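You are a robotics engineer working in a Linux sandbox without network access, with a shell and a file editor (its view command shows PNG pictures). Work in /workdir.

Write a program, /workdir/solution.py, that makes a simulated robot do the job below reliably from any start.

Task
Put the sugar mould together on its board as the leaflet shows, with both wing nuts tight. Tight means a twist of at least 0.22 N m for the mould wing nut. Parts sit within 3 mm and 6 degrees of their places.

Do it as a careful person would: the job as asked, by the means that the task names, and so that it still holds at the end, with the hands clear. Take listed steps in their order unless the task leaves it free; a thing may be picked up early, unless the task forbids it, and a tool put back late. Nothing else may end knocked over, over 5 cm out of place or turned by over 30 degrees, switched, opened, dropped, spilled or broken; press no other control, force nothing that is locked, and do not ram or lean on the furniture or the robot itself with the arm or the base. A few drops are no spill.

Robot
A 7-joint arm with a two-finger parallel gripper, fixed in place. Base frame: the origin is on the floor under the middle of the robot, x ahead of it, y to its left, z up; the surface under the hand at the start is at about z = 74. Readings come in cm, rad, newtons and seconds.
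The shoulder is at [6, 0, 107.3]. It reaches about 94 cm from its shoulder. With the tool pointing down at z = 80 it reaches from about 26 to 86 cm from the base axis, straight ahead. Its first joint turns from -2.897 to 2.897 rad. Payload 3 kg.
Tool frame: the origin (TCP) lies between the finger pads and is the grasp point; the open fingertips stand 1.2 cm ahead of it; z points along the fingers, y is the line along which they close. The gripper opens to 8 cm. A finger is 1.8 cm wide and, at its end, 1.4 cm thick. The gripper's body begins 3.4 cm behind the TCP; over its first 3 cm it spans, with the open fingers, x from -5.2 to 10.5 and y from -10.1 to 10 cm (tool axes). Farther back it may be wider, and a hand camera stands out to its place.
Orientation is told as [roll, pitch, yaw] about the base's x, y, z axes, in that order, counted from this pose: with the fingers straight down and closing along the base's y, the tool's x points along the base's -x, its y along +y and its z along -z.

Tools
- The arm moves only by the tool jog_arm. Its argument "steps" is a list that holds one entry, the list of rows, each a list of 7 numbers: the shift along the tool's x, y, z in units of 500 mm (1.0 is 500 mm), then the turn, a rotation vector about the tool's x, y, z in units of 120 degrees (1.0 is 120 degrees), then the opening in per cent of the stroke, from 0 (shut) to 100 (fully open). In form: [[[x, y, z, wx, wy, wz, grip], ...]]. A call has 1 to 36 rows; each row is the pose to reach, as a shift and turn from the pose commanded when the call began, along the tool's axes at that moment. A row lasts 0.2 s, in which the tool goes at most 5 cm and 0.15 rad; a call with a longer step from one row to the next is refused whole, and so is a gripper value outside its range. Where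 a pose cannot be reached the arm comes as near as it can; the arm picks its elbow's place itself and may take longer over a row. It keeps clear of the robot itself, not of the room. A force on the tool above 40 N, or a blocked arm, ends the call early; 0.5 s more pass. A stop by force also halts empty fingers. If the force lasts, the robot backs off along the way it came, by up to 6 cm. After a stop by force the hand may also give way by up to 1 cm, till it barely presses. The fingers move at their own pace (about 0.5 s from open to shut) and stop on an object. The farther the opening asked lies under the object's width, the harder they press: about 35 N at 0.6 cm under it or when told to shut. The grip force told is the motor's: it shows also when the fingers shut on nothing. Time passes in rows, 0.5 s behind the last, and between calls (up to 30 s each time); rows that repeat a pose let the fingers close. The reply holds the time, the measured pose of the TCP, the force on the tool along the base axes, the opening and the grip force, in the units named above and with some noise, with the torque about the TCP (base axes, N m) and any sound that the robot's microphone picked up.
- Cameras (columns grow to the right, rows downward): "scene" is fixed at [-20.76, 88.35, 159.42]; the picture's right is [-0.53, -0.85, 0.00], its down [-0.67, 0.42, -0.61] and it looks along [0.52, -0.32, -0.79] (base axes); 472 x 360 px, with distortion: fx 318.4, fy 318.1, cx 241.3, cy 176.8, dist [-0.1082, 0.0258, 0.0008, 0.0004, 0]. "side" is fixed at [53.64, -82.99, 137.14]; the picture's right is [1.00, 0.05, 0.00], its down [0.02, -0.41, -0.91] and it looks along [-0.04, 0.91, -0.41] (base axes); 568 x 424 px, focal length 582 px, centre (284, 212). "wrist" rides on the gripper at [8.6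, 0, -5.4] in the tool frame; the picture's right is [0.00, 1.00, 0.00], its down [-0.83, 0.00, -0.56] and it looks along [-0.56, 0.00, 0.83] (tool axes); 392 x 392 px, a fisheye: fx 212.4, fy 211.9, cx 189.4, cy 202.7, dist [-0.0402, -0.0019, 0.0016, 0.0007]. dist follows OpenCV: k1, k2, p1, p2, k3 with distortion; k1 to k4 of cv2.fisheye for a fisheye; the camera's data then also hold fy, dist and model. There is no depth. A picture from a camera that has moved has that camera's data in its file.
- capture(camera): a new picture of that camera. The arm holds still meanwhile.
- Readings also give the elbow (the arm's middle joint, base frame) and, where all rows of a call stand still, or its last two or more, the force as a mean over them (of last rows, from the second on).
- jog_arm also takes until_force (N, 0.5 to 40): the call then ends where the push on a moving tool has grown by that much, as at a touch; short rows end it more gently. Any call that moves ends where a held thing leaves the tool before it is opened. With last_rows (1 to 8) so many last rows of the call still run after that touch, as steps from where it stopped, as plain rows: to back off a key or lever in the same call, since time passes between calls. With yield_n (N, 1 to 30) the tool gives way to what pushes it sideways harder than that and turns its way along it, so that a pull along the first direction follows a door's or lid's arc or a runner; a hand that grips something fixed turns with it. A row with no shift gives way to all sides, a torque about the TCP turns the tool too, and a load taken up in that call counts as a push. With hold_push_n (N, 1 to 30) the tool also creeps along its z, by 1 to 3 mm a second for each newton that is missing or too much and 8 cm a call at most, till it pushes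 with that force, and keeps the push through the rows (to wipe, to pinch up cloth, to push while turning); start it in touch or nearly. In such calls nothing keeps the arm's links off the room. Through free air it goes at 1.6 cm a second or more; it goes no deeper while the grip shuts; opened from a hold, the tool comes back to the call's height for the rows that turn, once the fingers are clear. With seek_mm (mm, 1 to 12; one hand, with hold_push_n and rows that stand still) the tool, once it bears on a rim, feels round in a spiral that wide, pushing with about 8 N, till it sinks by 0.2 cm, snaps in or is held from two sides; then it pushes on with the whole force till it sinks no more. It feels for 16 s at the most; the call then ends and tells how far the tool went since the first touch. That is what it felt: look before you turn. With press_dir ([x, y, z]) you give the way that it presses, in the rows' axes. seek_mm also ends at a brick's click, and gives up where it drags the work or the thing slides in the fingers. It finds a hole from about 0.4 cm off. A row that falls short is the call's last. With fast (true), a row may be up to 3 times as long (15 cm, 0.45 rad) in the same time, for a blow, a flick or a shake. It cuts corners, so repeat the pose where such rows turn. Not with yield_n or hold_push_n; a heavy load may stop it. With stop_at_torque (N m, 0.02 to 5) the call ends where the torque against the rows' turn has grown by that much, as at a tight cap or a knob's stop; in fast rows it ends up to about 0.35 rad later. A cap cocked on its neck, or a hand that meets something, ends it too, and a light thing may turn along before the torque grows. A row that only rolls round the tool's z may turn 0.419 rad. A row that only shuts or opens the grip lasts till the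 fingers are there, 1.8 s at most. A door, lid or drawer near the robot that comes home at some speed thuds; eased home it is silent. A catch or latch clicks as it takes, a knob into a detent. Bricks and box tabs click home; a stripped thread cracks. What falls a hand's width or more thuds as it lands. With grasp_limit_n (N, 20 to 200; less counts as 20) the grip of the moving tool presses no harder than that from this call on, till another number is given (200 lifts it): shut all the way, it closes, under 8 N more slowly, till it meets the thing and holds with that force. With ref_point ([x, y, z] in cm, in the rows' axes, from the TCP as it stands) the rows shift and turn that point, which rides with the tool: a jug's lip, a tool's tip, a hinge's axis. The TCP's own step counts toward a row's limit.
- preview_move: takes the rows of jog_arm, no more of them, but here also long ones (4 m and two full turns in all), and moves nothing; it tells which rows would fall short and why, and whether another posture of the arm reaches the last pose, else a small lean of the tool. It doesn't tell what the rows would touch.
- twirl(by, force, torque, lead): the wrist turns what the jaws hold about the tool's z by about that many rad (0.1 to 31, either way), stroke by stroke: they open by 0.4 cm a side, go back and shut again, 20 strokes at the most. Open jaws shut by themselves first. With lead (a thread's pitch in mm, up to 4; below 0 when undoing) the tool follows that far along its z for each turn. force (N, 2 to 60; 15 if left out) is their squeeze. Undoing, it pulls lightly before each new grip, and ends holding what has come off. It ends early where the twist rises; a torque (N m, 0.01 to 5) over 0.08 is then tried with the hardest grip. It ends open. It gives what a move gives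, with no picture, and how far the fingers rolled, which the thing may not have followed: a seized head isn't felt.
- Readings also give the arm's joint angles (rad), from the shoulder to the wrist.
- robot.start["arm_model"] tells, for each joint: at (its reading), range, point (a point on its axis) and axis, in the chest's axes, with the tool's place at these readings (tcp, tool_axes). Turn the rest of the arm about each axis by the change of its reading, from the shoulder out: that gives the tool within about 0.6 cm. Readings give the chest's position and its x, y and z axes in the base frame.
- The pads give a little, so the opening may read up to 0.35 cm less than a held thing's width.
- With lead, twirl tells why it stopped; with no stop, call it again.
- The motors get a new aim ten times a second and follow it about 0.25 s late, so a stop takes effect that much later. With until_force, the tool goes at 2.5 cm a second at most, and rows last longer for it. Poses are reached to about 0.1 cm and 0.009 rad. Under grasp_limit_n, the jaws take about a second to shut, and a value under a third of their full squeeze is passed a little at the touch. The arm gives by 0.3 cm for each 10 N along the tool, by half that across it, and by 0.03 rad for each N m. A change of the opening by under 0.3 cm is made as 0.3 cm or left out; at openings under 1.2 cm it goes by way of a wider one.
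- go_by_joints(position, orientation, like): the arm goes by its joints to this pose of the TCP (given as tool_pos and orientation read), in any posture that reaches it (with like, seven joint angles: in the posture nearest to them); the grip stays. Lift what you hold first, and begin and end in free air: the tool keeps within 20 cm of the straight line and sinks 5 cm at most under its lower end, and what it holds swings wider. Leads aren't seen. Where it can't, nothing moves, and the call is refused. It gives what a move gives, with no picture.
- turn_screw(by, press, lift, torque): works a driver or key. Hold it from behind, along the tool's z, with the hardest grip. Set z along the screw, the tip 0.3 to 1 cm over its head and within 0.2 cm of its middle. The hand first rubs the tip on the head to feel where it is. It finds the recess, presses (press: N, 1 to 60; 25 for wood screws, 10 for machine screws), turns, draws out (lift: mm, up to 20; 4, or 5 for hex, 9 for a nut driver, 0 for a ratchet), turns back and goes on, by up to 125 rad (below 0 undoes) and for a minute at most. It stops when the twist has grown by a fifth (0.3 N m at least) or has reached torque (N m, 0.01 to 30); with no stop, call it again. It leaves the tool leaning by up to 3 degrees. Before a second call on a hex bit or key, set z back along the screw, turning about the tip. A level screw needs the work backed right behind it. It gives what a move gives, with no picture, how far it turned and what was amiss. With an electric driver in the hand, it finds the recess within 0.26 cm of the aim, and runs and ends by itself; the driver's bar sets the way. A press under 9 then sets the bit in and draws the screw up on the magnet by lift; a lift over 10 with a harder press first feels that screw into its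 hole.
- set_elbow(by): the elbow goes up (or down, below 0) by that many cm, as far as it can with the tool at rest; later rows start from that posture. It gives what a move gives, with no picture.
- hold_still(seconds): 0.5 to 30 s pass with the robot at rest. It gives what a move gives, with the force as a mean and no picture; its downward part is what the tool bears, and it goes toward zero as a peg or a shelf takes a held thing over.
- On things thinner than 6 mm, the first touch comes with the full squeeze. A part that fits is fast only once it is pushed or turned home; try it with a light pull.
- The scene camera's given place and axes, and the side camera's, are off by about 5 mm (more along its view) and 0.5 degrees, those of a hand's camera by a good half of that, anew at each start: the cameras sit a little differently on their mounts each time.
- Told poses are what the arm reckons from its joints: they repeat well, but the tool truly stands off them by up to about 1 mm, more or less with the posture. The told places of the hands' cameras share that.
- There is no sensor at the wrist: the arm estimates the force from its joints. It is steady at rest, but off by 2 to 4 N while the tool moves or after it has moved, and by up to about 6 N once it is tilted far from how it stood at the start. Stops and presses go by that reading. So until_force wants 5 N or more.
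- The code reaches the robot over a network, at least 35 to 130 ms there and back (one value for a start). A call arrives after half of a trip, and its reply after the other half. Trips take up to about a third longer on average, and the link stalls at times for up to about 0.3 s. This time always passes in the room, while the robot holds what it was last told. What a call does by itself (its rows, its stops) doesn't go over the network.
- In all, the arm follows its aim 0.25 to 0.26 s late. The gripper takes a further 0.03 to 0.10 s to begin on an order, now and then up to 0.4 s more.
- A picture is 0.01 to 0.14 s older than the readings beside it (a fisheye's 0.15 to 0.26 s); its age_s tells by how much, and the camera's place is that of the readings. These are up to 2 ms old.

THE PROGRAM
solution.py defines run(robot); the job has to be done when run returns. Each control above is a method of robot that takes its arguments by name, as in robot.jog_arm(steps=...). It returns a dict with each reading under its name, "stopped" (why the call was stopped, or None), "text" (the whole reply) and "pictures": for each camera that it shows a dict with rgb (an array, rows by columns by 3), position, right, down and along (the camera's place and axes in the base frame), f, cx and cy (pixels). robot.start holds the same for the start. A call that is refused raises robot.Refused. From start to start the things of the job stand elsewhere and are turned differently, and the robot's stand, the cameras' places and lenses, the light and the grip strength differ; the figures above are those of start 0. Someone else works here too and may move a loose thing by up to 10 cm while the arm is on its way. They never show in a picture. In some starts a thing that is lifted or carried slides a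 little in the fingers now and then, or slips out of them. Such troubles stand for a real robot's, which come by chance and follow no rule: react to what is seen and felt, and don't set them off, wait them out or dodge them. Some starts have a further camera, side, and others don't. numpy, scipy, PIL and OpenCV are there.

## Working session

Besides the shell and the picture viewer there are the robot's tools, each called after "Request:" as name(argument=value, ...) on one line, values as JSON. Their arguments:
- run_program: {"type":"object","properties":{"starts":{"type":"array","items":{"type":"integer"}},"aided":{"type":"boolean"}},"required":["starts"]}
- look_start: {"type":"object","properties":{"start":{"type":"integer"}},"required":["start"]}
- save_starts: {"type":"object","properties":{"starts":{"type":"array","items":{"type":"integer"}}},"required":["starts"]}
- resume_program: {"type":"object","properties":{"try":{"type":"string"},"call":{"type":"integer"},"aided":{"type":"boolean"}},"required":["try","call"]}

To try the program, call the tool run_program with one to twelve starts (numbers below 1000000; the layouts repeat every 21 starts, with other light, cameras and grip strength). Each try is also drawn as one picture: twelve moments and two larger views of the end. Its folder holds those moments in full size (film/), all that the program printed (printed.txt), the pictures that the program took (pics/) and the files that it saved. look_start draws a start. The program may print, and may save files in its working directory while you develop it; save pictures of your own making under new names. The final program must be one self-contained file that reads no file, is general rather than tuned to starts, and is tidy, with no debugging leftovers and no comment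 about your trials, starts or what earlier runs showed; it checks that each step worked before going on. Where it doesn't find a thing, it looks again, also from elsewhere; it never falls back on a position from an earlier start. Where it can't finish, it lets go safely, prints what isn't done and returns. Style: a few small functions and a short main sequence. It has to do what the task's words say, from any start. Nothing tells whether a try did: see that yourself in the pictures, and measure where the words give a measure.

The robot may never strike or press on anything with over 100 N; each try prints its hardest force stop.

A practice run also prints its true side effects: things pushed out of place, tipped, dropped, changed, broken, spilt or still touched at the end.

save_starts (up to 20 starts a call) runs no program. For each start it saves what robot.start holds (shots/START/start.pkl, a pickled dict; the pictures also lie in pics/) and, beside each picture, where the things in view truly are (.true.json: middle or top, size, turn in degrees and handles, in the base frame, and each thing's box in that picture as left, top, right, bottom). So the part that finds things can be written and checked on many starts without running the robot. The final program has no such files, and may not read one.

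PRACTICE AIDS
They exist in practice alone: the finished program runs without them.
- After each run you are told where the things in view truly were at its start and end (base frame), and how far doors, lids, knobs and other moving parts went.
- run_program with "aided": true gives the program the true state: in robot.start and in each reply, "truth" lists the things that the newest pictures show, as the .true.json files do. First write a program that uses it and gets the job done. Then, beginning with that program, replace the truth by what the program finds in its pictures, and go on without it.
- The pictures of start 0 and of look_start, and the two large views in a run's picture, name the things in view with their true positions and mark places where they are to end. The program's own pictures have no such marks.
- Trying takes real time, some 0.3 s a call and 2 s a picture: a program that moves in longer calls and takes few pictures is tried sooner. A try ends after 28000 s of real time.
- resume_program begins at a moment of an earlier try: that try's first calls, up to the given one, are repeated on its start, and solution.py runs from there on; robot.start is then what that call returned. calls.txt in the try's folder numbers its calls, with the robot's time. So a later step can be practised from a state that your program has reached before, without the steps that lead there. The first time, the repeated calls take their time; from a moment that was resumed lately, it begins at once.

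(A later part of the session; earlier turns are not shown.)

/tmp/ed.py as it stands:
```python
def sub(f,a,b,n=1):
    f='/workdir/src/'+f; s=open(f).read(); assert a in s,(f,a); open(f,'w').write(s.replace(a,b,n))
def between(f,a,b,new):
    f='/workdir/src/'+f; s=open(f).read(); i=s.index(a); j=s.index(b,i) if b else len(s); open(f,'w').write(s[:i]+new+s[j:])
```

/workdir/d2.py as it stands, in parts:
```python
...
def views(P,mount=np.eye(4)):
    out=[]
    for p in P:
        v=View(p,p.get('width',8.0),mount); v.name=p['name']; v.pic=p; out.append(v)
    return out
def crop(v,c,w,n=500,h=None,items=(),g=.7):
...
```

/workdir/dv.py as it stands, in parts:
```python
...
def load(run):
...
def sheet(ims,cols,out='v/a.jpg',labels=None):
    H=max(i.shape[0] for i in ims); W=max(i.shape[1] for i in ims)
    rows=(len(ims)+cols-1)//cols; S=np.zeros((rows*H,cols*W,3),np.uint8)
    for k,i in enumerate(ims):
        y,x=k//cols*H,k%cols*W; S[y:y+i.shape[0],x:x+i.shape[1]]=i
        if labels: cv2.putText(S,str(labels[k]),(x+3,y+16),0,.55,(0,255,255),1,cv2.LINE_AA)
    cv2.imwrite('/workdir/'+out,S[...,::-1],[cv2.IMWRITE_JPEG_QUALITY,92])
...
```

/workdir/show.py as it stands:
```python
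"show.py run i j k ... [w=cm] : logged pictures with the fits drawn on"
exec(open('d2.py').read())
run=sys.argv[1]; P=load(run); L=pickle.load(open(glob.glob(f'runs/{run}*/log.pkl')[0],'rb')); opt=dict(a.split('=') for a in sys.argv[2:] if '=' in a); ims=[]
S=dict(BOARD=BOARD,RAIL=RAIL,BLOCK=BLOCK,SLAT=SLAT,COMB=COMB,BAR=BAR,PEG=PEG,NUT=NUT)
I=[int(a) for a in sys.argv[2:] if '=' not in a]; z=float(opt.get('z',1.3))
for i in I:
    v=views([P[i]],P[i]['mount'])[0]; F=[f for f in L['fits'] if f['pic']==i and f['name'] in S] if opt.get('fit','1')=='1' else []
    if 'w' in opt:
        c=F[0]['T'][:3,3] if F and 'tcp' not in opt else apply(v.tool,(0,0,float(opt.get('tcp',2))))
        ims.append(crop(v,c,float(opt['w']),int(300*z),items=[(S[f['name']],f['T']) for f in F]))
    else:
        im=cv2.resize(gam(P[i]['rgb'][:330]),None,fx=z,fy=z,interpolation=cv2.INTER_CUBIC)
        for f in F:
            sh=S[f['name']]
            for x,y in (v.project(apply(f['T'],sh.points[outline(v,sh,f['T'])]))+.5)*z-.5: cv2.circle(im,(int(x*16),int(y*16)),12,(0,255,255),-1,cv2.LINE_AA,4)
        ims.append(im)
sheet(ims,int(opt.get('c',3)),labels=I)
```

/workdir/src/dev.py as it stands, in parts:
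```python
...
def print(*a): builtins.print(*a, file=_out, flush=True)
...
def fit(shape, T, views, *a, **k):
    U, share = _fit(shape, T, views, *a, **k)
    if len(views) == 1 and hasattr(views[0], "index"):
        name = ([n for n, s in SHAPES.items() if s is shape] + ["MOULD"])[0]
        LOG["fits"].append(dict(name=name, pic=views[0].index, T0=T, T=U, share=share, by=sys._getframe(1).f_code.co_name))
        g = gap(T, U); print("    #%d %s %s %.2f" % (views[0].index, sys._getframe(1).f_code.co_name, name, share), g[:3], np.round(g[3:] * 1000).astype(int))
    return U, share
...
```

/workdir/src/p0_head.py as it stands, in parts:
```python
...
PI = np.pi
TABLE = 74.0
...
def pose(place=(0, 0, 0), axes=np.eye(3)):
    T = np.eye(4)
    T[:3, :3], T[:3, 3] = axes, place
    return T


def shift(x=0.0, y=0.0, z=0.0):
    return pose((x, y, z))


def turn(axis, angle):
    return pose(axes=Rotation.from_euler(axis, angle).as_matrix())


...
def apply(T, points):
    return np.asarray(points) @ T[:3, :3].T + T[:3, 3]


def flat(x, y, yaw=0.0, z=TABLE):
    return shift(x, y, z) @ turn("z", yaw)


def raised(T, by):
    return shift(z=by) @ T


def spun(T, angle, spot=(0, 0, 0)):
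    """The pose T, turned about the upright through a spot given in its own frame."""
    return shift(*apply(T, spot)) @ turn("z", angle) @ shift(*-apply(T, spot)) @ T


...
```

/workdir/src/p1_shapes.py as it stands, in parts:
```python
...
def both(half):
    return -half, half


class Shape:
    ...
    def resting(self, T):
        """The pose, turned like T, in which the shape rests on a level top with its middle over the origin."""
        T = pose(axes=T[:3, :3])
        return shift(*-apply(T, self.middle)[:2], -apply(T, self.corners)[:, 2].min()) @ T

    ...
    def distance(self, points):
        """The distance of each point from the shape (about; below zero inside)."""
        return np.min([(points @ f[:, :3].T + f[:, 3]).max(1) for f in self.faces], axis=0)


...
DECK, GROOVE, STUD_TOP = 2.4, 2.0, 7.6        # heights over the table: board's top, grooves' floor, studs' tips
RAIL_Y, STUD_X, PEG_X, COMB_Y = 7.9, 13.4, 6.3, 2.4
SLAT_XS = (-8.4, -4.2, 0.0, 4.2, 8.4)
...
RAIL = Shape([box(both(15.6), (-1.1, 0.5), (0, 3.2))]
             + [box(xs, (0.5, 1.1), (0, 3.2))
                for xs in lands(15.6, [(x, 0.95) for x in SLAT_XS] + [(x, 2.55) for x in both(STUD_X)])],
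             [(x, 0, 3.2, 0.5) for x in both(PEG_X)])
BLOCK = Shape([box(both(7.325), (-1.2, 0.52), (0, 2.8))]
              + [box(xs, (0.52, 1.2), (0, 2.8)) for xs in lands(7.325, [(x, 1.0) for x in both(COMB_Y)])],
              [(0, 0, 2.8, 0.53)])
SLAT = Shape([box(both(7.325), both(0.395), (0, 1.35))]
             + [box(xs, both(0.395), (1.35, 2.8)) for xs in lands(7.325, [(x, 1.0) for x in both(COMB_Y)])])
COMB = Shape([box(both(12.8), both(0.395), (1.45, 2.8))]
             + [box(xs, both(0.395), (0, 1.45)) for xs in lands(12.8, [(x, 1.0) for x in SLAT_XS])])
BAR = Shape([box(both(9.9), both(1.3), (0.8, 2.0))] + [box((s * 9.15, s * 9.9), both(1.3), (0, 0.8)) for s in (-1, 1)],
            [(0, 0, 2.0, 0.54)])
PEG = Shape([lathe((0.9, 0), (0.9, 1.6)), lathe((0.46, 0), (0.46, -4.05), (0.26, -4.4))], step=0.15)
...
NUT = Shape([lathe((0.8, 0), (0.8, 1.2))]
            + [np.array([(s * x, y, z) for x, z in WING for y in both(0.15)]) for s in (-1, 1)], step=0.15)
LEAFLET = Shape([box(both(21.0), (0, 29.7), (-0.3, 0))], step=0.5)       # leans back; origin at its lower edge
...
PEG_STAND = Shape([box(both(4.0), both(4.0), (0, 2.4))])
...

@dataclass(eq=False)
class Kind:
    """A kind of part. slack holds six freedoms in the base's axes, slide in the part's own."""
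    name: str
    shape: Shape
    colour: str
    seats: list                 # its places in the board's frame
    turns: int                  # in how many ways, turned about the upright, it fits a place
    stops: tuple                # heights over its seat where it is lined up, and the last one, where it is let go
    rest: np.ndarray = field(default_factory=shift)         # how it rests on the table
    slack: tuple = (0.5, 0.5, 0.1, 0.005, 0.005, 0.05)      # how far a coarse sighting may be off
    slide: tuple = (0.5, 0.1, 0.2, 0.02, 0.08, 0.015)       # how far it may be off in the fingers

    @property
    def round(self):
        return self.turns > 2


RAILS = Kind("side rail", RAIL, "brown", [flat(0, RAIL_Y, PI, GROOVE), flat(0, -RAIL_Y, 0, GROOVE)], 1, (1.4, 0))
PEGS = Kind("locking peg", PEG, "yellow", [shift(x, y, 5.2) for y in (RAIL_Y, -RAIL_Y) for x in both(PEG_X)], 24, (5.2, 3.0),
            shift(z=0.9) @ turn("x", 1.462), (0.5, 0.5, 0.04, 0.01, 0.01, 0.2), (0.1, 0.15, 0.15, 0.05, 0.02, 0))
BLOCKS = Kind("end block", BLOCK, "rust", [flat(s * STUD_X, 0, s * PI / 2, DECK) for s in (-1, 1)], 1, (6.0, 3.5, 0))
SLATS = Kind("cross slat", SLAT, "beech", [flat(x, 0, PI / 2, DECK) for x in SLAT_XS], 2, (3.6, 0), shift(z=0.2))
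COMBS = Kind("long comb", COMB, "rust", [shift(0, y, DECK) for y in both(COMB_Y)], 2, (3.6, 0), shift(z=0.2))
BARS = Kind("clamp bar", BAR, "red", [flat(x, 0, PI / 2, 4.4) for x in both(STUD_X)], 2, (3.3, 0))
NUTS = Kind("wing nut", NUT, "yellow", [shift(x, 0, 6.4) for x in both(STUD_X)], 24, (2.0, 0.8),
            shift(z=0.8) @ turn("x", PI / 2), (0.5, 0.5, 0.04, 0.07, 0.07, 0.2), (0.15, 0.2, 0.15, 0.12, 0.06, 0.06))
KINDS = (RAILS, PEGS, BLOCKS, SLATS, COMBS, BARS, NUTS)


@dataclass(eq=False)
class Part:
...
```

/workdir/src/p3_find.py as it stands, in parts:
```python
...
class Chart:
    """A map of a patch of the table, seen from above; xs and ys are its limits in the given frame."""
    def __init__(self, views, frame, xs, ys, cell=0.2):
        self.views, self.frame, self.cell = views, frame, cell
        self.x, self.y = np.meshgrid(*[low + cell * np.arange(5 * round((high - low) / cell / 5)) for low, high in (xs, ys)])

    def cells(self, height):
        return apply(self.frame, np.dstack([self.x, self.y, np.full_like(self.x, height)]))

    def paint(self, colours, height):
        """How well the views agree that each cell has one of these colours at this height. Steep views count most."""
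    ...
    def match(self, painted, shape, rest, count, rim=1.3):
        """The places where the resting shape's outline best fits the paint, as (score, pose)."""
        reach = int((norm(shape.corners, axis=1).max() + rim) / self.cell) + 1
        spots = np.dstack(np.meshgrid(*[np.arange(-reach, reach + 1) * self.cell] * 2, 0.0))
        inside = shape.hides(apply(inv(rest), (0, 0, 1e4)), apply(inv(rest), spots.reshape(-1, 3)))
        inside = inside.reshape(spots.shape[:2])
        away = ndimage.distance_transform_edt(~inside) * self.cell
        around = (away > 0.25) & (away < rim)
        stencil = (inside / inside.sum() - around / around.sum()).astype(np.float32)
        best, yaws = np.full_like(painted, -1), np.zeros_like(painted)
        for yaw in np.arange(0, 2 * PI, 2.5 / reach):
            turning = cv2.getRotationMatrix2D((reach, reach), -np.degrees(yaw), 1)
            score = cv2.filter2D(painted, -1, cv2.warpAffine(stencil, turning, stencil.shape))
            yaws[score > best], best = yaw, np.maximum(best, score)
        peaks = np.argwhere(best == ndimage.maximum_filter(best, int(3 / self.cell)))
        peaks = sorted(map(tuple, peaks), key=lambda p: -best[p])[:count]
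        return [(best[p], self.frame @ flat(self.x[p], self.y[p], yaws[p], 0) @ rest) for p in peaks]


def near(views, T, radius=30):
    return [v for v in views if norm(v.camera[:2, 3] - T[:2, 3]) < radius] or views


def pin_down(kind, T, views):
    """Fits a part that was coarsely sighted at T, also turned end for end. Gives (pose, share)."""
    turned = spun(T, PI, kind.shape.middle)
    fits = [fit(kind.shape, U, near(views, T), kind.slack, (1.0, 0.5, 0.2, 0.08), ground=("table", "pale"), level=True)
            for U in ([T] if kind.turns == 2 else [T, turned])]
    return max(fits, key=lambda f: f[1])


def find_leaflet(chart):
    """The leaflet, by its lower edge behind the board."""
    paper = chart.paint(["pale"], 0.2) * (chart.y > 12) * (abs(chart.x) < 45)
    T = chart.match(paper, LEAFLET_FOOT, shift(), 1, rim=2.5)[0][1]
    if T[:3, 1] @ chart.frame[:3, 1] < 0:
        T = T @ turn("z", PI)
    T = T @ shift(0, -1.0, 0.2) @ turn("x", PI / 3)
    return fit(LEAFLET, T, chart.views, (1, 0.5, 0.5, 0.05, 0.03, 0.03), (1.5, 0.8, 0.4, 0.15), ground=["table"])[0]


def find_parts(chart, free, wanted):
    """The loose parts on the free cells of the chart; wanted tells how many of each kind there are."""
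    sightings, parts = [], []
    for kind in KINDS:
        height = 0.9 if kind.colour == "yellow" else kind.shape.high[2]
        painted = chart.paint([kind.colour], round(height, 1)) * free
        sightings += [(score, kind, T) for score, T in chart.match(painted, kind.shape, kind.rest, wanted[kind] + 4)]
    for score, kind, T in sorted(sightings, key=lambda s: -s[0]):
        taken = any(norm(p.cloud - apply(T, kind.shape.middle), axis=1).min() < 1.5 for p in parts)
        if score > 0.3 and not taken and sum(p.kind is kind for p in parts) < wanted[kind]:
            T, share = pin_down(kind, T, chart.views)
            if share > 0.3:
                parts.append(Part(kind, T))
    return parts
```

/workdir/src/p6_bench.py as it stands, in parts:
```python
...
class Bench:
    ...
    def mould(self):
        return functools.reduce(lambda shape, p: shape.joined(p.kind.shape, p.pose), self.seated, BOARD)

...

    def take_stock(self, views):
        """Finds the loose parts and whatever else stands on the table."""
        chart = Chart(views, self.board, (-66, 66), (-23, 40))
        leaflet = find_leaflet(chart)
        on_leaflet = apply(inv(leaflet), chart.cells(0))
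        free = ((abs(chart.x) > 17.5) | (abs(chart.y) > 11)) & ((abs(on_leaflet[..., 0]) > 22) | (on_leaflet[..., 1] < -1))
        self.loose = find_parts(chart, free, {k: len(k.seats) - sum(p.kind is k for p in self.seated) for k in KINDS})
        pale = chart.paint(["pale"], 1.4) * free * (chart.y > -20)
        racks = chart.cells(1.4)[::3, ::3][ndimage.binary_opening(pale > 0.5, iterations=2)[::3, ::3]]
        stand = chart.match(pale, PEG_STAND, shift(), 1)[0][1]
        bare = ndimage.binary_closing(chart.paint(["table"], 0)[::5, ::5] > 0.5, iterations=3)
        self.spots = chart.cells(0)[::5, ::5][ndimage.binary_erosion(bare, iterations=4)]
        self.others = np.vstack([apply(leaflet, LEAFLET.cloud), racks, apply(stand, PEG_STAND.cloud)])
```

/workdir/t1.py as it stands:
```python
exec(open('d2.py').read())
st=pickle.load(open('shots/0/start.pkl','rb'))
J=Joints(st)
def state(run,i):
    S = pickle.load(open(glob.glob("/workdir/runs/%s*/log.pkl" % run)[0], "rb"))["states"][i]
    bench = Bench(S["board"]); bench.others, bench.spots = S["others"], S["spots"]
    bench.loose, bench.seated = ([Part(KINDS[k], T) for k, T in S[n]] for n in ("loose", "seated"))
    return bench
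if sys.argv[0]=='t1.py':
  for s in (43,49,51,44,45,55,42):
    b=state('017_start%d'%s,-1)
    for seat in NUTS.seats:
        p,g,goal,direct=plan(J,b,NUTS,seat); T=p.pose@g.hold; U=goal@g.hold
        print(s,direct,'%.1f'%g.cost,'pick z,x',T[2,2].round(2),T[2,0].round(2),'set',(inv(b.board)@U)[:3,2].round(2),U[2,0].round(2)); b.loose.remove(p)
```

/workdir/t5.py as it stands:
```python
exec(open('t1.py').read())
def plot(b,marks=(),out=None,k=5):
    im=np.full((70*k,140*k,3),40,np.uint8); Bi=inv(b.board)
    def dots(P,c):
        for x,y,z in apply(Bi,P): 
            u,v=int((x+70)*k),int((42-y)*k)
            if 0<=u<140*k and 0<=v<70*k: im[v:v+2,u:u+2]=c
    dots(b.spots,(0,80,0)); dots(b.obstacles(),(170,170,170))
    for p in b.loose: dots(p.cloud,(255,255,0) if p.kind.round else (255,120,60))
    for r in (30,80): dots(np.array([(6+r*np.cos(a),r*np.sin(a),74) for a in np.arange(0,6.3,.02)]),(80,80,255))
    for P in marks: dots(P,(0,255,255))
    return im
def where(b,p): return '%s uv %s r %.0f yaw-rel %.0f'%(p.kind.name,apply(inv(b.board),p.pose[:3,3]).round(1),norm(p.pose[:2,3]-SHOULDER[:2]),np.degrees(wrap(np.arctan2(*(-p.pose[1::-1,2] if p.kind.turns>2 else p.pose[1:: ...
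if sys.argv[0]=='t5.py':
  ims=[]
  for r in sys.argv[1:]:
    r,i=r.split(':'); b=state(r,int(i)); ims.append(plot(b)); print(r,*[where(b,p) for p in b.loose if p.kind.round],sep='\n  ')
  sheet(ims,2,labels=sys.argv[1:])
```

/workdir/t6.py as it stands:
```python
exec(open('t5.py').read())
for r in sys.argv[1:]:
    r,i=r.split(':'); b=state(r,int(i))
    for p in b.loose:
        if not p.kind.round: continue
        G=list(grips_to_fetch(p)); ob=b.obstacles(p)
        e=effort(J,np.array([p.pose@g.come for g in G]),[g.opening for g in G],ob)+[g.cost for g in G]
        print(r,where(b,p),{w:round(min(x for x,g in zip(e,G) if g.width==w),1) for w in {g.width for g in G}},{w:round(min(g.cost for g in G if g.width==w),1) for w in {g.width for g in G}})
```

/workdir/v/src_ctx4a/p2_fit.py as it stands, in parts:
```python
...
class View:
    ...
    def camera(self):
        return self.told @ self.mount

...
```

```bash
cd /workdir && sed -n '285,291p;421,453p' runs/033_start67/log.txt | cut -c1-110 | grep -v locate; sed -n '311,319p;399,404p' runs/033_start72/log.txt | cut -c1-110| grep -v locate
```

```text
    down 0.14 [ 0.04  0.03  0.14 -3.83 -7.45  2.8 ]
    #123 inspect NUT 0.16 [-0.   -0.   -0.03] [  0   0 -43]
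    nut 0.77 0.16
    #124 inspect NUT 0.33 [ 0.   -0.    0.02] [0 0 7]
    nut 0.73 0.33
wing nut cost 1.6 t 1544.8 RELAY w 1.45 4.2 [0.   0.69 0.7 ] [ 0.25 -0.97  0.  ] call 919
    #177 <genexpr> NUT 0.60 [-0.37 -0.3  -0.06] [-16  16 -10]
    #177 <genexpr> NUT 0.58 [-0.26 -0.11 -0.05] [-13  34  32]
    #177 <genexpr> NUT 0.52 [-0.12  0.01 -0.1 ] [  9  69 -54]
    #177 <genexpr> NUT 0.32 [-0.14  0.05 -0.08] [ 22  41 -24]
    #177 <genexpr> NUT 0.35 [-0.04  0.04 -0.1 ] [ 11 -11 -12]
wing nut cost 1.6 t 1566.3 RELAY w 1.45 4.2 [-0.51  0.67  0.7 ] [ 0.76 -0.65  0.  ] call 923
    #178 <genexpr> NUT 0.29 [-0.14 -0.52 -0.  ] [-48   5   0]
    #178 <genexpr> NUT 0.57 [-0.17 -0.21 -0.06] [37 -1 18]
    #178 <genexpr> NUT 0.64 [ 0.   -0.02 -0.01] [ -9   4 -27]
    #178 <genexpr> NUT 0.67 [ 0.13  0.04 -0.01] [-15  11  31]
    #178 <genexpr> NUT 0.39 [-0.02 -0.01  0.01] [-13  71   2]
wing nut cost 1.6 t 1577.7 RELAY w 1.45 4.2 [-0.31  0.86  0.7 ] [ 0.51 -0.86  0.  ] call 927
    #179 <genexpr> NUT 0.58 [-0.32 -0.42 -0.02] [31  1 25]
    #179 <genexpr> NUT 0.72 [-0.16 -0.13  0.02] [ -6 -10 -15]
    #179 <genexpr> NUT 0.69 [-0.06 -0.03  0.02] [-13  24  16]
    #179 <genexpr> NUT 0.40 [-0.14 -0.01  0.04] [-7 52 -1]
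    #179 <genexpr> NUT 0.38 [-0.04 -0.    0.05] [  7  77 -34]
wing nut cost 1.6 t 1598.6 RELAY w 1.45 4.2 [-0.62  0.78  0.7 ] [ 0.75 -0.66 -0.  ] call 931
    #180 <genexpr> NUT 0.34 [-0.17 -0.47 -0.02] [-22  25   4]
    #180 <genexpr> NUT 0.55 [-0.15 -0.2  -0.02] [ 34 -15  21]
    #180 <genexpr> NUT 0.68 [ 0.03  0.03 -0.  ] [ 15  -2 -15]
    #180 <genexpr> NUT 0.63 [0.18 0.06 0.01] [-6  0 15]
    #180 <genexpr> NUT 0.40 [-0.   -0.01  0.03] [-12  66  -1]
    #181 take NUT 0.00 [ 0. -0. -0.] [0 1 0]
    #182 check_hold NUT 0.51 [-0.2  -0.02 -0.04] [-26 -18   5]
    #182 check_hold NUT 0.34 [-0.01  0.   -0.01] [0 0 0]
wing nut cost 0.3 t 1636.3 direct w 4.1 5.6 [0.04 0.39 1.5 ] [ 0.16 -0.76 -0.62] call 947
    #183 <genexpr> NUT 0.25 [-0.02 -0.07 -0.19] [-29  -1   7]
    #183 <genexpr> NUT 0.39 [0.07 0.11 0.12] [-11  20   6]
    #183 <genexpr> NUT 0.31 [ 0.05  0.04 -0.17] [ 30 -54 -18]
    #183 <genexpr> NUT 0.27 [ 0.11  0.05 -0.29] [ 23 -70 -16]
    #183 <genexpr> NUT 0.30 [ 0.26  0.03 -0.  ] [ 15 -61  -7]
    #130 check_hold NUT 0.77 [0.   0.01 0.  ] [  3   0 -16]
    #130 check_hold NUT 0.75 [0. 0. 0.] [0 0 0]
    !! t=982.3 stopped in row 8: the force on the tool changed by as much as was aske [] [0.4, 0.6, 0.6] 3.9
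    down 0.20 [-0.01  0.05  0.2   4.15 -0.56  0.64]
    #131 inspect NUT 0.19 [ 0.   -0.    0.03] [ 0  0 10]
    nut 0.83 0.19
wing nut cost 0.3 t 1428.3 direct w 4.1 5.6 [0.05 0.44 1.44] [ 0.16 -0.76 -0.62] call 882
    #169 <genexpr> NUT 0.29 [-0.01 -0.01 -0.1 ] [ 20 -35 -11]
    #169 <genexpr> NUT 0.27 [ 0.09  0.03 -0.05] [-1 -4 14]
    #169 <genexpr> NUT 0.38 [-0.11  0.04 -0.07] [ 40  46 -14]
    #169 <genexpr> NUT 0.28 [ 0.12 -0.05 -0.12] [-5 40 20]
    #169 <genexpr> NUT 0.28 [-0.03  0.05 -0.14] [34 13  6]
```

```bash
cd /workdir && python show.py 033_start67 122 123 124 180 181 182 183 w=9 tcp=1.5 z=1.0 c=7 && cp v/a.jpg v/b1.jpg && python show.py 033_start72 130 131 132 166 167 168 169 w=9 tcp=1.5 z=1.0 c=7 && python -c "
import cv2,numpy as np
a=np.vstack([cv2.imread('v/b1.jpg'),cv2.imread('v/a.jpg')]); cv2.imwrite('v/a.jpg',cv2.resize(a,None,fx=.8,fy=.8,interpolation=cv2.INTER_AREA))"
```

```text
(no output)
```

View /workdir/v/a.jpg

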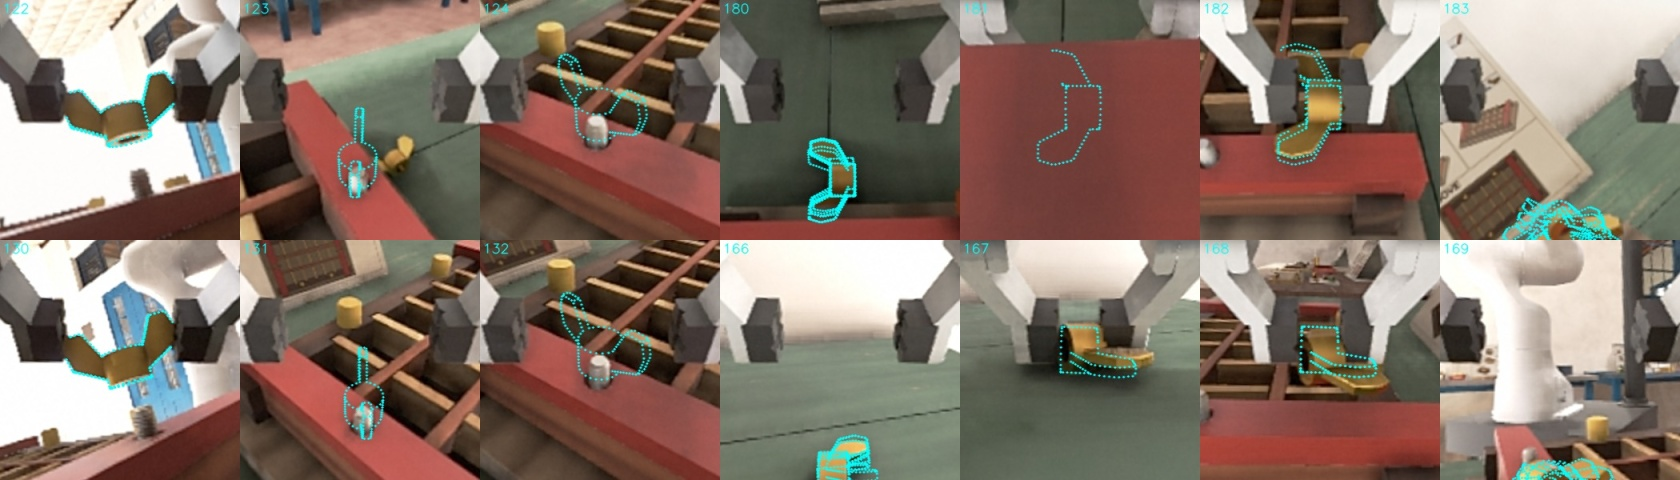

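```bash
cd /workdir && for f in runs/03[013]*/log.txt; do awk -v f=$f '/wing nut cost/{n=1} n&&/!!/{s=$0} n&&/^    down/{printf "%s %s | %s |", substr(f,6,11), $0, (prev~/!!/? substr(prev,length(prev)-24):""); w=1} w&&/^    nut/{print $0; w=0} {prev=$0}' $f; done | sed 's/  */ /g'; python show.py 033_start67 183 z=1.5 c=1 fit=0 && cp v/a.jpg v/b1.jpg && python show.py 033_start72 169 166 z=1.5 c=2 fit=0 && python -c "
import cv2,numpy as np
a=np.hstack([cv2.imread('v/b1.jpg'),cv2.imread('v/a.jpg')]); cv2.imwrite('v/a.jpg',cv2.resize(a,None,fx=.85,fy=.85,interpolation=cv2.INTER_AREA))"
```

```text
030_start43 down 0.11 [-0.04 -0.03 0.11 1.01 -2.44 -4.3 ] | [] [1.0, -0.6, 0.3] 3.93 | nut 0.75 0.60
030_start43 down 1.62 [ 0.01 -0.17 1.62 -99.18 104.83 -1.45] | [] [-1.1, -5.7, 5.4] 3.93 |031_start49 down -0.04 [-0.06 0.01 -0.04 2.75 0.21 -1.43] | | nut 0.84 0.71
031_start49 down -0.08 [ 0.01 -0.02 -0.08 -3.72 6.83 9.29] | | nut 0.77 0.51
033_start64 down -0.24 [-0. -0.01 -0.24 5.09 0.02 1.77] | | nut 0.83 0.62
033_start64 down -0.03 [-0. 0.01 -0.03 -5.12 -1.68 -3.39] | | nut 0.74 0.56
033_start66 down 0.16 [ 0.04 0. 0.16 1.78 -1.74 0.78] | | nut 0.77 0.39
033_start66 down 0.02 [-0.01 -0.02 0.02 2.48 -2.58 -3.03] | | nut 0.82 0.37
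033_start67 down 0.14 [ 0.04 0.03 0.14 -3.83 -7.45 2.8 ] | | nut 0.77 0.16
033_start67 down -0.02 [ 0.01 0.02 -0.02 4.8 -5.74 1.2 ] | | nut 0.73 0.46
033_start70 down -0.03 [-0.03 0.01 -0.03 5.91 0.27 -3.03] | ] [-0.8, -0.5, -2.1] 3.96 | nut 0.79 0.42
033_start70 down -0.02 [ 0.02 -0.07 -0.02 -2.87 -2.23 -7.35] | | nut 0.87 0.43
033_start71 down -0.04 [-0.05 -0.02 -0.04 2.59 -1.75 -2.25] | | nut 0.77 0.52
033_start71 down -0.02 [-0.05 0.05 -0.02 -6.71 3.24 3.19] | | nut 0.74 0.48
033_start72 down 0.20 [-0.01 0.05 0.2 4.15 -0.56 0.64] | ke [] [0.4, 0.6, 0.6] 3.9 | nut 0.83 0.19
```

View /workdir/v/a.jpg

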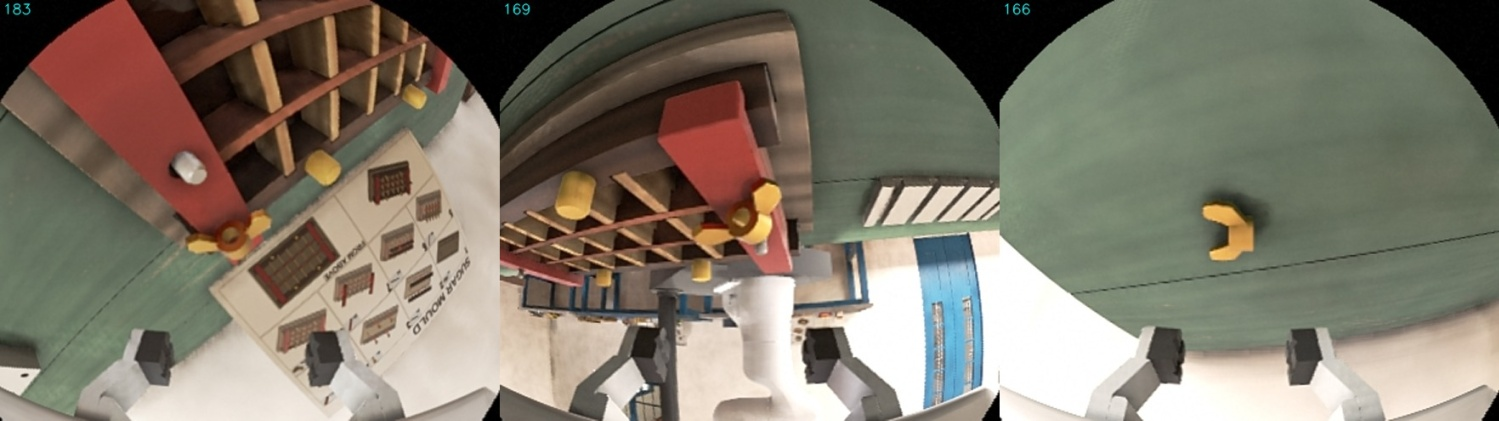

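```bash
cd /workdir && cat > t7.py <<'E'
exec(open('t5.py').read())
for d in sorted(glob.glob('runs/03[13]*')):
    L=pickle.load(open(d+'/log.pkl','rb')); P=load(d[5:]); B=L['states'][0]['board']; last=None
    for i in sorted({f['pic'] for f in L['fits'] if f['name']=='NUT'}):
        F=[f for f in L['fits'] if f['pic']==i and f['name']=='NUT']; f=max(F,key=lambda f:f['share']); T=inv(B)@f['T']
        if abs(T[2,2])<.5 and f['by']!='inspect' and (f['by']!='take' or P[i]['width']<2):
            print(d[9:],i,f['by'][:5],'%.2f'%f['share'],T[:3,3].round(2),'roll %.2f pitch %.2f'%(np.arcsin(T[2,0]),np.arcsin(T[2,2])),'w',P[i]['width'])
E
python t7.py
```

```text
start49 0 <gene 0.80 [ 55.24 -16.05   0.79] roll -0.02 pitch 0.01 w 5.61
start49 21 <gene 0.69 [23.43  5.46  0.82] roll 0.01 pitch 0.00 w 4.25
start49 22 take 0.72 [23.43  5.46  0.92] roll -0.02 pitch 0.01 w 1.36
start49 23 check 0.70 [-13.57   3.68   9.17] roll 0.01 pitch 0.00 w 1.36
start49 24 <gene 0.54 [-12.87   3.7    7.19] roll 0.30 pitch -0.01 w 5.57
start49 25 <gene 0.78 [-12.97   3.84   7.16] roll 0.32 pitch 0.01 w 4.86
start64 110 <gene 0.70 [41.83 24.54  0.84] roll -0.01 pitch -0.02 w 5.6
start64 127 <gene 0.81 [20.86 13.82  0.84] roll 0.02 pitch -0.01 w 5.66
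start66 116 <gene 0.67 [52.43 15.24  0.81] roll -0.01 pitch -0.00 w 5.47
start66 118 check 0.60 [-13.46   5.91   9.19] roll -0.03 pitch -0.03 w 3.96
start66 119 <gene 0.63 [-13.72   5.98   7.15] roll 0.34 pitch 0.02 w 5.54
start66 120 <gene 0.69 [-13.67   6.06   7.17] roll 0.32 pitch 0.01 w 5.54
start66 140 <gene 0.72 [14.87 16.22  0.81] roll -0.00 pitch -0.00 w 5.36
start66 142 check 0.60 [-13.36   3.73   9.14] roll 0.01 pitch 0.04 w 3.96
start66 143 <gene 0.62 [-13.85   3.83   7.18] roll -0.35 pitch -0.01 w 5.54
start66 144 <gene 0.73 [-13.82   3.86   7.19] roll -0.35 pitch -0.02 w 5.54
start67 118 <gene 0.83 [52.58  0.8   0.8 ] roll 0.01 pitch 0.02 w 5.58
start67 158 <gene 0.71 [33.35 22.36  0.81] roll -0.01 pitch 0.01 w 5.6
start67 177 <gene 0.60 [-19.14  -3.76   0.65] roll -0.69 pitch 0.01 w 4.16
start67 178 <gene 0.67 [-19.24  -3.75   0.6 ] roll -0.36 pitch 0.02 w 4.16
start67 179 <gene 0.72 [-19.21  -3.77   0.55] roll -0.67 pitch 0.03 w 4.16
start67 180 <gene 0.68 [-19.17  -3.77   0.56] roll -0.68 pitch 0.02 w 4.16
start67 181 take 0.00 [-19.17  -3.69   0.56] roll -0.68 pitch 0.02 w 1.49
start67 182 check 0.51 [13.4   6.12  9.98] roll -0.67 pitch 0.06 w 1.49
start67 183 <gene 0.39 [13.8   5.87  7.74] roll -0.97 pitch 0.02 w 5.6
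start70 13 pin_d 0.85 [ 55.21 -16.22   0.81] roll -0.00 pitch -0.00 w 8.01
start70 110 <gene 0.67 [ 55.17 -16.18   0.79] roll -0.28 pitch -0.02 w 5.58
start70 111 <gene 0.60 [ 55.07 -16.01   0.75] roll 0.00 pitch -0.02 w 4.17
start70 112 <gene 0.71 [ 55.14 -16.2    0.73] roll 0.01 pitch 0.00 w 5.58
start70 131 <gene 0.60 [23.42  5.39  0.81] roll 0.01 pitch 0.01 w 4.2
start70 132 take 0.72 [23.44  5.43  0.86] roll -0.01 pitch 0.03 w 1.35
start70 133 check 0.68 [-13.32  -6.     9.17] roll -0.01 pitch 0.02 w 1.35
start70 134 <gene 0.60 [-12.93  -5.92   7.17] roll 0.33 pitch 0.01 w 5.64
start70 135 <gene 0.79 [-13.    -5.88   7.15] roll 0.32 pitch 0.01 w 5.64
start71 120 <gene 0.84 [52.02  5.48  0.74] roll 0.01 pitch 0.05 w 5.56
start71 139 <gene 0.49 [21.23 -4.79  0.86] roll -0.00 pitch -0.03 w 4.16
start71 140 take 0.39 [21.24 -4.85  0.9 ] roll -0.01 pitch -0.05 w 1.34
start71 141 check 0.47 [-13.44   5.83   9.14] roll -0.00 pitch 0.04 w 1.34
start71 142 <gene 0.71 [-12.91   6.05   7.17] roll -0.35 pitch -0.01 w 5.64
start71 143 <gene 0.63 [-13.08   6.21   7.18] roll -0.40 pitch -0.01 w 5.64
start72 126 <gene 0.75 [54.5   5.82  0.81] roll 0.01 pitch 0.00 w 5.6
start72 166 <gene 0.62 [48.55 25.63  0.84] roll 0.01 pitch -0.01 w 4.2
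start72 167 take 0.34 [48.6  25.63  0.92] roll 0.02 pitch -0.05 w 1.46
start72 168 check 0.32 [13.38  3.77  9.2 ] roll -0.02 pitch -0.02 w 1.47
start72 169 <gene 0.38 [13.49  3.74  7.25] roll -0.03 pitch -0.04 w 5.57
```

```bash
cd /workdir
grep -n "cost\|MISHAP" runs/033_start68/log.txt | sed -n '5,9p;17,32p' | cut -c1-150; grep -n -A8 "MISHAP" runs/033_start68/log.txt | grep -o "#[0-9]* [a-z<_]* *[A-Z]*" | tr '\n' ';'; python - <<'E'
exec(open('/workdir/t5.py').read())
P=load('033_start68'); print([(i,round(p['t'])) for i,p in enumerate(P) if 230<p['t']<240 or 625<p['t']<635 or 805<p['t']<812 or 983<p['t']<1030])
E
```

```text
51:MISHAP the arm was stopped on its way 232.6 [59.31 25.62 86.03] 0.0 call 154
52:locking peg cost 0.5 t 280.3 direct w 1.8 3.3 [0.   0.75 0.75] [-0.   -0.84 -0.55] call 197
68:locking peg cost 1.7 t 357.1 direct w 1.8 3.3 [0.   0.5  0.92] [-0. -1. -0.] call 243
84:locking peg cost 1.6 t 411.9 RELAY w 0.9 2.3 [-0.    1.08 -2.81] [ 0.   -0.98  0.18] call 284
90:locking peg cost 1.1 t 456.8 direct w 1.8 3.3 [-0.    0.62  0.79] [ 0.   -0.96 -0.3 ] call 310
187:cross slat cost 0.3 t 756.3 direct w 0.79 2.3 [0.  0.  2.5] [ 0.  0. -1.] call 508
205:cross slat cost 0.3 t 795.4 direct w 0.79 2.3 [0.  0.  2.5] [ 0.  0. -1.] call 534
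209:MISHAP the cross slat did not come up 807.9 [47.32  9.74 80.36] 0.0 call 542
210:cross slat cost 0.3 t 856.1 direct w 0.79 2.3 [0.  0.  2.5] [ 0.  0. -1.] call 585
220:long comb cost 1.7 t 898.2 direct w 0.79 2.3 [ 2.1 -0.   2.7] [ 0.39 -0.   -0.92] call 601
238:long comb cost 1.7 t 938.6 direct w 0.79 2.3 [ 2.1 -0.   2.7] [ 0.39 -0.   -0.92] call 625
251:clamp bar cost 1.9 t 966.7 direct w 2.6 4.4 [0.  0.  2.1] [ 0.  0. -1.] call 644
255:MISHAP the arm was stopped on its way 984.8 [12.22 38.41 85.98] 0.0 call 654
256:clamp bar cost 2.6 t 1034.7 direct w 2.6 4.1 [-5.   0.   2.4] [ 0.39  0.   -0.92] call 699
270:MISHAP no clamp bar was found 1081.0 [26.21 55.05 86.23] 3.37 call 721
271:MISHAP no clamp bar was found 1130.0 [-3.42 71.67 97.57] 7.96 call 765
272:MISHAP no clamp bar was found 1186.8 [-3.38 71.69 97.58] 7.96 call 808
273:MISHAP no clamp bar was found 1246.2 [-3.44 71.63 97.64] 7.96 call 851
#47 <genexpr;#48 take PEG;#49 check_hold PEG;#49 check_hold PEG;#49 locate_mould MOULD;#50 check_hold PEG;#50 check_hold PEG;#98 <genexpr;#99 take SLAT;#100 check_hold SLAT;#100 check_hold SLAT;#100 locate_mould MOULD;#101 check_hold SLAT;#101 check_hold SLAT;#127 <genexpr;#128 take SLAT;#129 check_hold SLAT;#129 check_hold SLAT;#129 locate_mould MOULD;#130 locate_mould MOULD;#155 <genexpr;#156 take BAR;#157 check_hold BAR;#157 check_hold BAR;#157 locate_mould MOULD;#158 check_hold BAR;#158 check_hold BAR;[(36, 233), (86, 627), (87, 628), (115, 807), (116, 808), (144, 985), (145, 999), (146, 1003), (147, 1006), (148, 1010), (149, 1014), (150, 1018), (151, 1022), (152, 1026)]
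```

```bash
cd /workdir && python show.py 033_start68 36 87 116 144 154 153 z=1.15 c=3 fit=0
```

```text
(no output)
```

View /workdir/v/a.jpg

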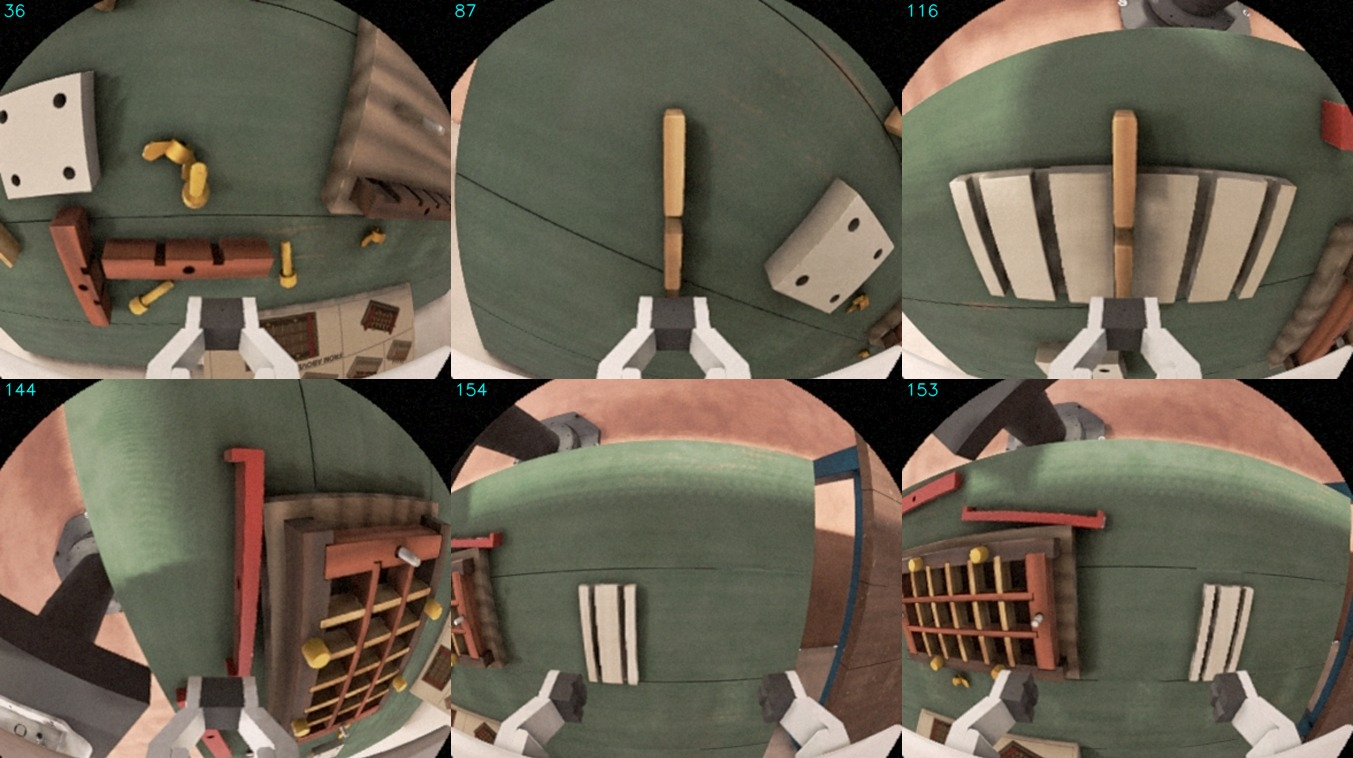

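```bash
cd /workdir && cp -r src v/src_ctx5a && cat > e1.py <<'E'
exec(open('/workdir/ed.py').read())
# ---- kinds
between('p1_shapes.py','@dataclass(eq=False)\nclass Kind','KINDS = (','''@dataclass(eq=False)
class Kind:
    """A kind of part. slack holds six freedoms in the base's axes, slide in the part's own."""
    name: str
    shape: Shape
    colour: str
    seats: list                 # its places in the board's frame
    turns: int                  # in how many ways, turned about the upright, it fits a place
    stops: tuple                # heights over its seat where it is lined up, and the last one, where it is let go
    rests: list                 # how it can be turned when it lies loose; the usual way comes first
    slack: tuple = (0.5, 0.5, 0.1, 0.005, 0.005, 0.05)      # how far a coarse sighting may be off
    slide: tuple = (0.5, 0.1, 0.2, 0.02, 0.08, 0.015)       # how far it may be off in the fingers

    @property
    def round(self):
        return self.turns > 2


SIDES = [turn("x", n * PI / 2) for n in range(4)]
ROLLS = [turn("zx", (n * PI / 10, PI / 2)) for n in (0, -1, 1)]        # a lying nut rolls onto a facet of its hub

RAILS = Kind("side rail", RAIL, "brown", [flat(0, RAIL_Y, PI, GROOVE), flat(0, -RAIL_Y, 0, GROOVE)], 1, (1.4, 0), SIDES)
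PEGS = Kind("locking peg", PEG, "yellow", [shift(x, y, 5.2) for y in (RAIL_Y, -RAIL_Y) for x in both(PEG_X)], 24, (5.2, 3.0),
            [turn("x", 1.462), SIDES[2]], (0.5, 0.5, 0.04, 0.01, 0.01, 0.2), (0.1, 0.15, 0.15, 0.05, 0.02, 0))
BLOCKS = Kind("end block", BLOCK, "rust", [flat(s * STUD_X, 0, s * PI / 2, DECK) for s in (-1, 1)], 1, (6.0, 3.5, 0), SIDES)
SLATS = Kind("cross slat", SLAT, "beech", [flat(x, 0, PI / 2, DECK) for x in SLAT_XS], 2, (3.6, 0), SIDES[:3])
COMBS = Kind("long comb", COMB, "rust", [shift(0, y, DECK) for y in both(COMB_Y)], 2, (3.6, 0), SIDES[:3])
BARS = Kind("clamp bar", BAR, "red", [flat(x, 0, PI / 2, 4.4) for x in both(STUD_X)], 2, (3.3, 0), SIDES[:3])
NUTS = Kind("wing nut", NUT, "yellow", [shift(x, 0, 6.4) for x in both(STUD_X)], 24, (2.0, 0.8),
            ROLLS + SIDES[:1], (0.5, 0.5, 0.04, 0.07, 0.07, 0.2), (0.15, 0.2, 0.15, 0.12, 0.06, 0.06))
''')
between('p1_shapes.py','    @property\n    def cloud(self):\n        return apply(self.pose',None,'''    @property
    def cloud(self):
        return apply(self.pose, self.kind.shape.cloud)

    def overlaps(self, other):
        return np.mean(other.kind.shape.distance(apply(inv(other.pose), self.cloud)) < 0.1) > 0.25
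''')
# ---- finding
sub('p3_find.py','''"""The places where the resting shape's outline best fits the paint, as (score, pose)."""''','''"""The places where the resting shape's outline best fits the paint, as (score, pose)."""''')
between('p3_find.py','def pin_down(','def find_leaflet(','''def pin_down(kind, T, views, slack, others):
    """Fits a part that was coarsely sighted at T, also turned end for end. Gives (pose, share)."""
    turned = [] if kind.turns == 2 and T[2, 2] > 0.9 else [spun(T, PI, kind.shape.middle)]
    fits = [fit(kind.shape, U, near(views, T), slack, (1.0, 0.5, 0.2, 0.08), others, ("table", "pale"), level=True)
            for U in [T] + turned]
    return max(fits, key=lambda f: f[1])


''')
between('p3_find.py','def find_parts(',None,'''def sight_parts(chart, free, kind, rest, level, count):
    """The places where parts of this kind may lie, turned like rest, on a top at this level: (score, pose)."""
    rest = kind.shape.resting(rest)
    top = min(apply(rest, kind.shape.corners)[:, 2].max(), 0.9 if kind.round else 9)
    painted = chart.paint([kind.colour], level + top) * free
    return [(score, raised(T, level)) for score, T in chart.match(painted, kind.shape, rest, count) if score > 0.25]
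''')
between('p6_bench.py','    def take_stock(',None,'''    def missing(self, kind):
        return len(kind.seats) - sum(p.kind is kind for p in self.seated)

    def candidates(self, chart, kind, fallen):
        """Where loose parts of this kind may be, as (merit, part). Fallen ones may lie any way up, also on the mould."""
        off_board = (abs(chart.x) > 17.5) | (abs(chart.y) > 11)
        slack = np.maximum(kind.slack, (0, 0, 0.25 * (not kind.round), 0, 0, 0))
        usual = sight_parts(chart, off_board * chart.free, kind, kind.rests[0], 0, self.missing(kind) + 2)
        sightings = [(0.1 + score / 2, T, slack) for score, T in usual]
        sightings += [(0.4, p.pose, kind.slack) for p in self.loose if p.kind is kind and p.pose[2, 3] > TABLE + 5]
        if fallen:
            twins = np.vstack([p.cloud for p in self.seated if p.kind.colour == kind.colour] + [np.full(3, 999)])
            free = chart.free & (cKDTree(twins[:, :2]).query(np.dstack([chart.x, chart.y]), distance_upper_bound=1)[0] > 0.7)
            for rest, level in itertools.product(kind.rests, (0, DECK, 5.2, 6.6)[:2 + 2 * bool(self.seated)]):
                sightings += [(score / 2, T, (0.7, 0.7, 0.8, 0.12, 0.12, 0.2))
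                              for score, T in sight_parts(chart, free, kind, rest, level, self.missing(kind) + 1)]
            seat = self.board @ kind.seats[-self.missing(kind)]
            sightings += [(0.3, raised(seat, h), slack) for h in {0, kind.stops[-1]}]
        for bonus, T, slack in sightings:
            T, share = pin_down(kind, T, chart.views, slack, [(self.mould(), self.board)] * fallen)
            if share > 0.3:
                yield share + bonus, Part(kind, T)

    def take_stock(self, views, suspect=None):
        """Finds the loose parts and whatever else stands on the table. Parts of the suspect kind may have fallen."""
        chart = Chart(views, self.board, (-66, 66), (-23, 40))
        leaflet = find_leaflet(chart)
        on_leaflet = apply(inv(leaflet), chart.cells(0))
        chart.free = (abs(on_leaflet[..., 0]) > 22) | (on_leaflet[..., 1] < -1)
        found = [c for kind in KINDS if self.missing(kind) for c in self.candidates(chart, kind, kind is suspect)]
        fixed, self.loose = [Part(p.kind, self.board @ p.pose) for p in self.seated], []
        for _, part in sorted(found, key=lambda c: -c[0]):
            if sum(p.kind is part.kind for p in self.loose) < self.missing(part.kind):
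                self.loose += [part] * (not any(part.overlaps(p) for p in fixed + self.loose))
        pale = chart.paint(["pale"], 1.4) * chart.free * ((abs(chart.x) > 17.5) | (abs(chart.y) > 11)) * (chart.y > -20)
        racks = chart.cells(1.4)[::3, ::3][ndimage.binary_opening(pale > 0.5, iterations=2)[::3, ::3]]
        stand = chart.match(pale, PEG_STAND, shift(), 1)[0][1]
        bare = ndimage.binary_closing(chart.paint(["table"], 0)[::5, ::5] > 0.5, iterations=3)
        self.spots = chart.cells(0)[::5, ::5][ndimage.binary_erosion(bare, iterations=4)]
        self.others = np.vstack([apply(leaflet, LEAFLET.cloud), racks, apply(stand, PEG_STAND.cloud)])
''')
sub('p3_find.py',"for low, high in (xs, ys)])\n","for low, high in (xs, ys)])\n        self.free = np.ones(self.x.shape, bool)         # the cells where things are to be looked for\n")
E
python e1.py; cat > t8.py <<'E'
"t8.py RUN:first_pic:suspect ... : offline take_stock on logged survey pictures"
exec(open('t5.py').read())
ims=[]
for a in sys.argv[1:]:
    r,i,k=a.split(':'); i=int(i); P=load(r); S=pickle.load(open(glob.glob('runs/%s*/log.pkl'%r)[0],'rb'))['states']
    n=min(range(len(S)),key=lambda n:(S[n]['t']<P[i]['t'],abs(S[n]['t']-P[i]['t']))); b=state(r,n); old=b.loose
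    V=views(P[i:i+10],P[i]['mount']); t=time.process_time(); sus=KINDS[int(k)] if k else None
    C=[]; c0=b.candidates; b.candidates=lambda *x:[(C.append(c),c)[1] for c in c0(*x)]
    b.take_stock(V,sus); print(a,'%.0fs'%(time.process_time()-t),len(b.loose),'of',sum(b.missing(k) for k in KINDS),'min merit %.2f'%min(m for m,p in C if p in b.loose))
    for p in b.loose:
        d=min([norm((p.pose-q.pose)[:3,3]) for q in old if q.kind is p.kind] or [9])
        if d>.25 and p.kind is not sus: print('   differs',round(d,2),where(b,p))
    for m,p in sorted([c for c in C if c[1].kind is sus],key=lambda c:-c[0])[:int(os.environ.get('N',5))]: print('  ','*' if p in b.loose else ' ','%.2f'%m,apply(inv(b.board)@p.pose,p.kind.shape.middle).round(1),'up',p.pose[2,:3].round(2))
    for p in [p for p in b.loose if p.kind is sus][-1:]:
        for v in sorted(V,key=lambda v:norm(v.camera[:2,3]-p.pose[:2,3]))[:2]: ims.append(crop(v,apply(p.pose,p.kind.shape.middle),max(10,2.3*p.kind.shape.high[0]),330,items=[(p.kind.shape,p.pose)]))
if ims: sheet(ims,4)
E
python - <<'E'
import pickle
P=pickle.load(open('/workdir/runs/033_start63/pics.pkl','rb')); print([(i,round(p['t'])) for i,p in enumerate(P) if 120<p['t']<175])
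E
python t8.py 033_start68:145:5 033_start68:8: & python t8.py 033_start64:8: 033_start71:8: 033_start72:8:; wait
```

```text
[(20, 123), (21, 134), (22, 137), (23, 141), (24, 146), (25, 149), (26, 153), (27, 157), (28, 162), (29, 166), (30, 171)]
033_start68:145:5 29s 4 of 4 min merit 1.00
   * 1.24 [-10.9 -12.4   1.3] up [0.01 1.   0.02]
   * 1.22 [ 11.  -19.1   1.4] up [ 0.01 -0.23 -0.97]
     1.17 [ 11. -19.   1.] up [0. 0. 1.]
     1.11 [ 11.  -19.1   0.9] up [0.   0.13 0.99]
     1.07 [-10.9 -12.4   2. ] up [0.01 1.   0.  ]
033_start68:8: 16s 19 of 19 min merit 1.11
033_start64:8: 16s 19 of 19 min merit 1.18
033_start71:8: 16s 19 of 19 min merit 1.10
   differs 0.33 cross slat uv [55.9 -7.3 -0.2] r 56 yaw-rel -112
033_start72:8: 16s 19 of 19 min merit 1.14
```

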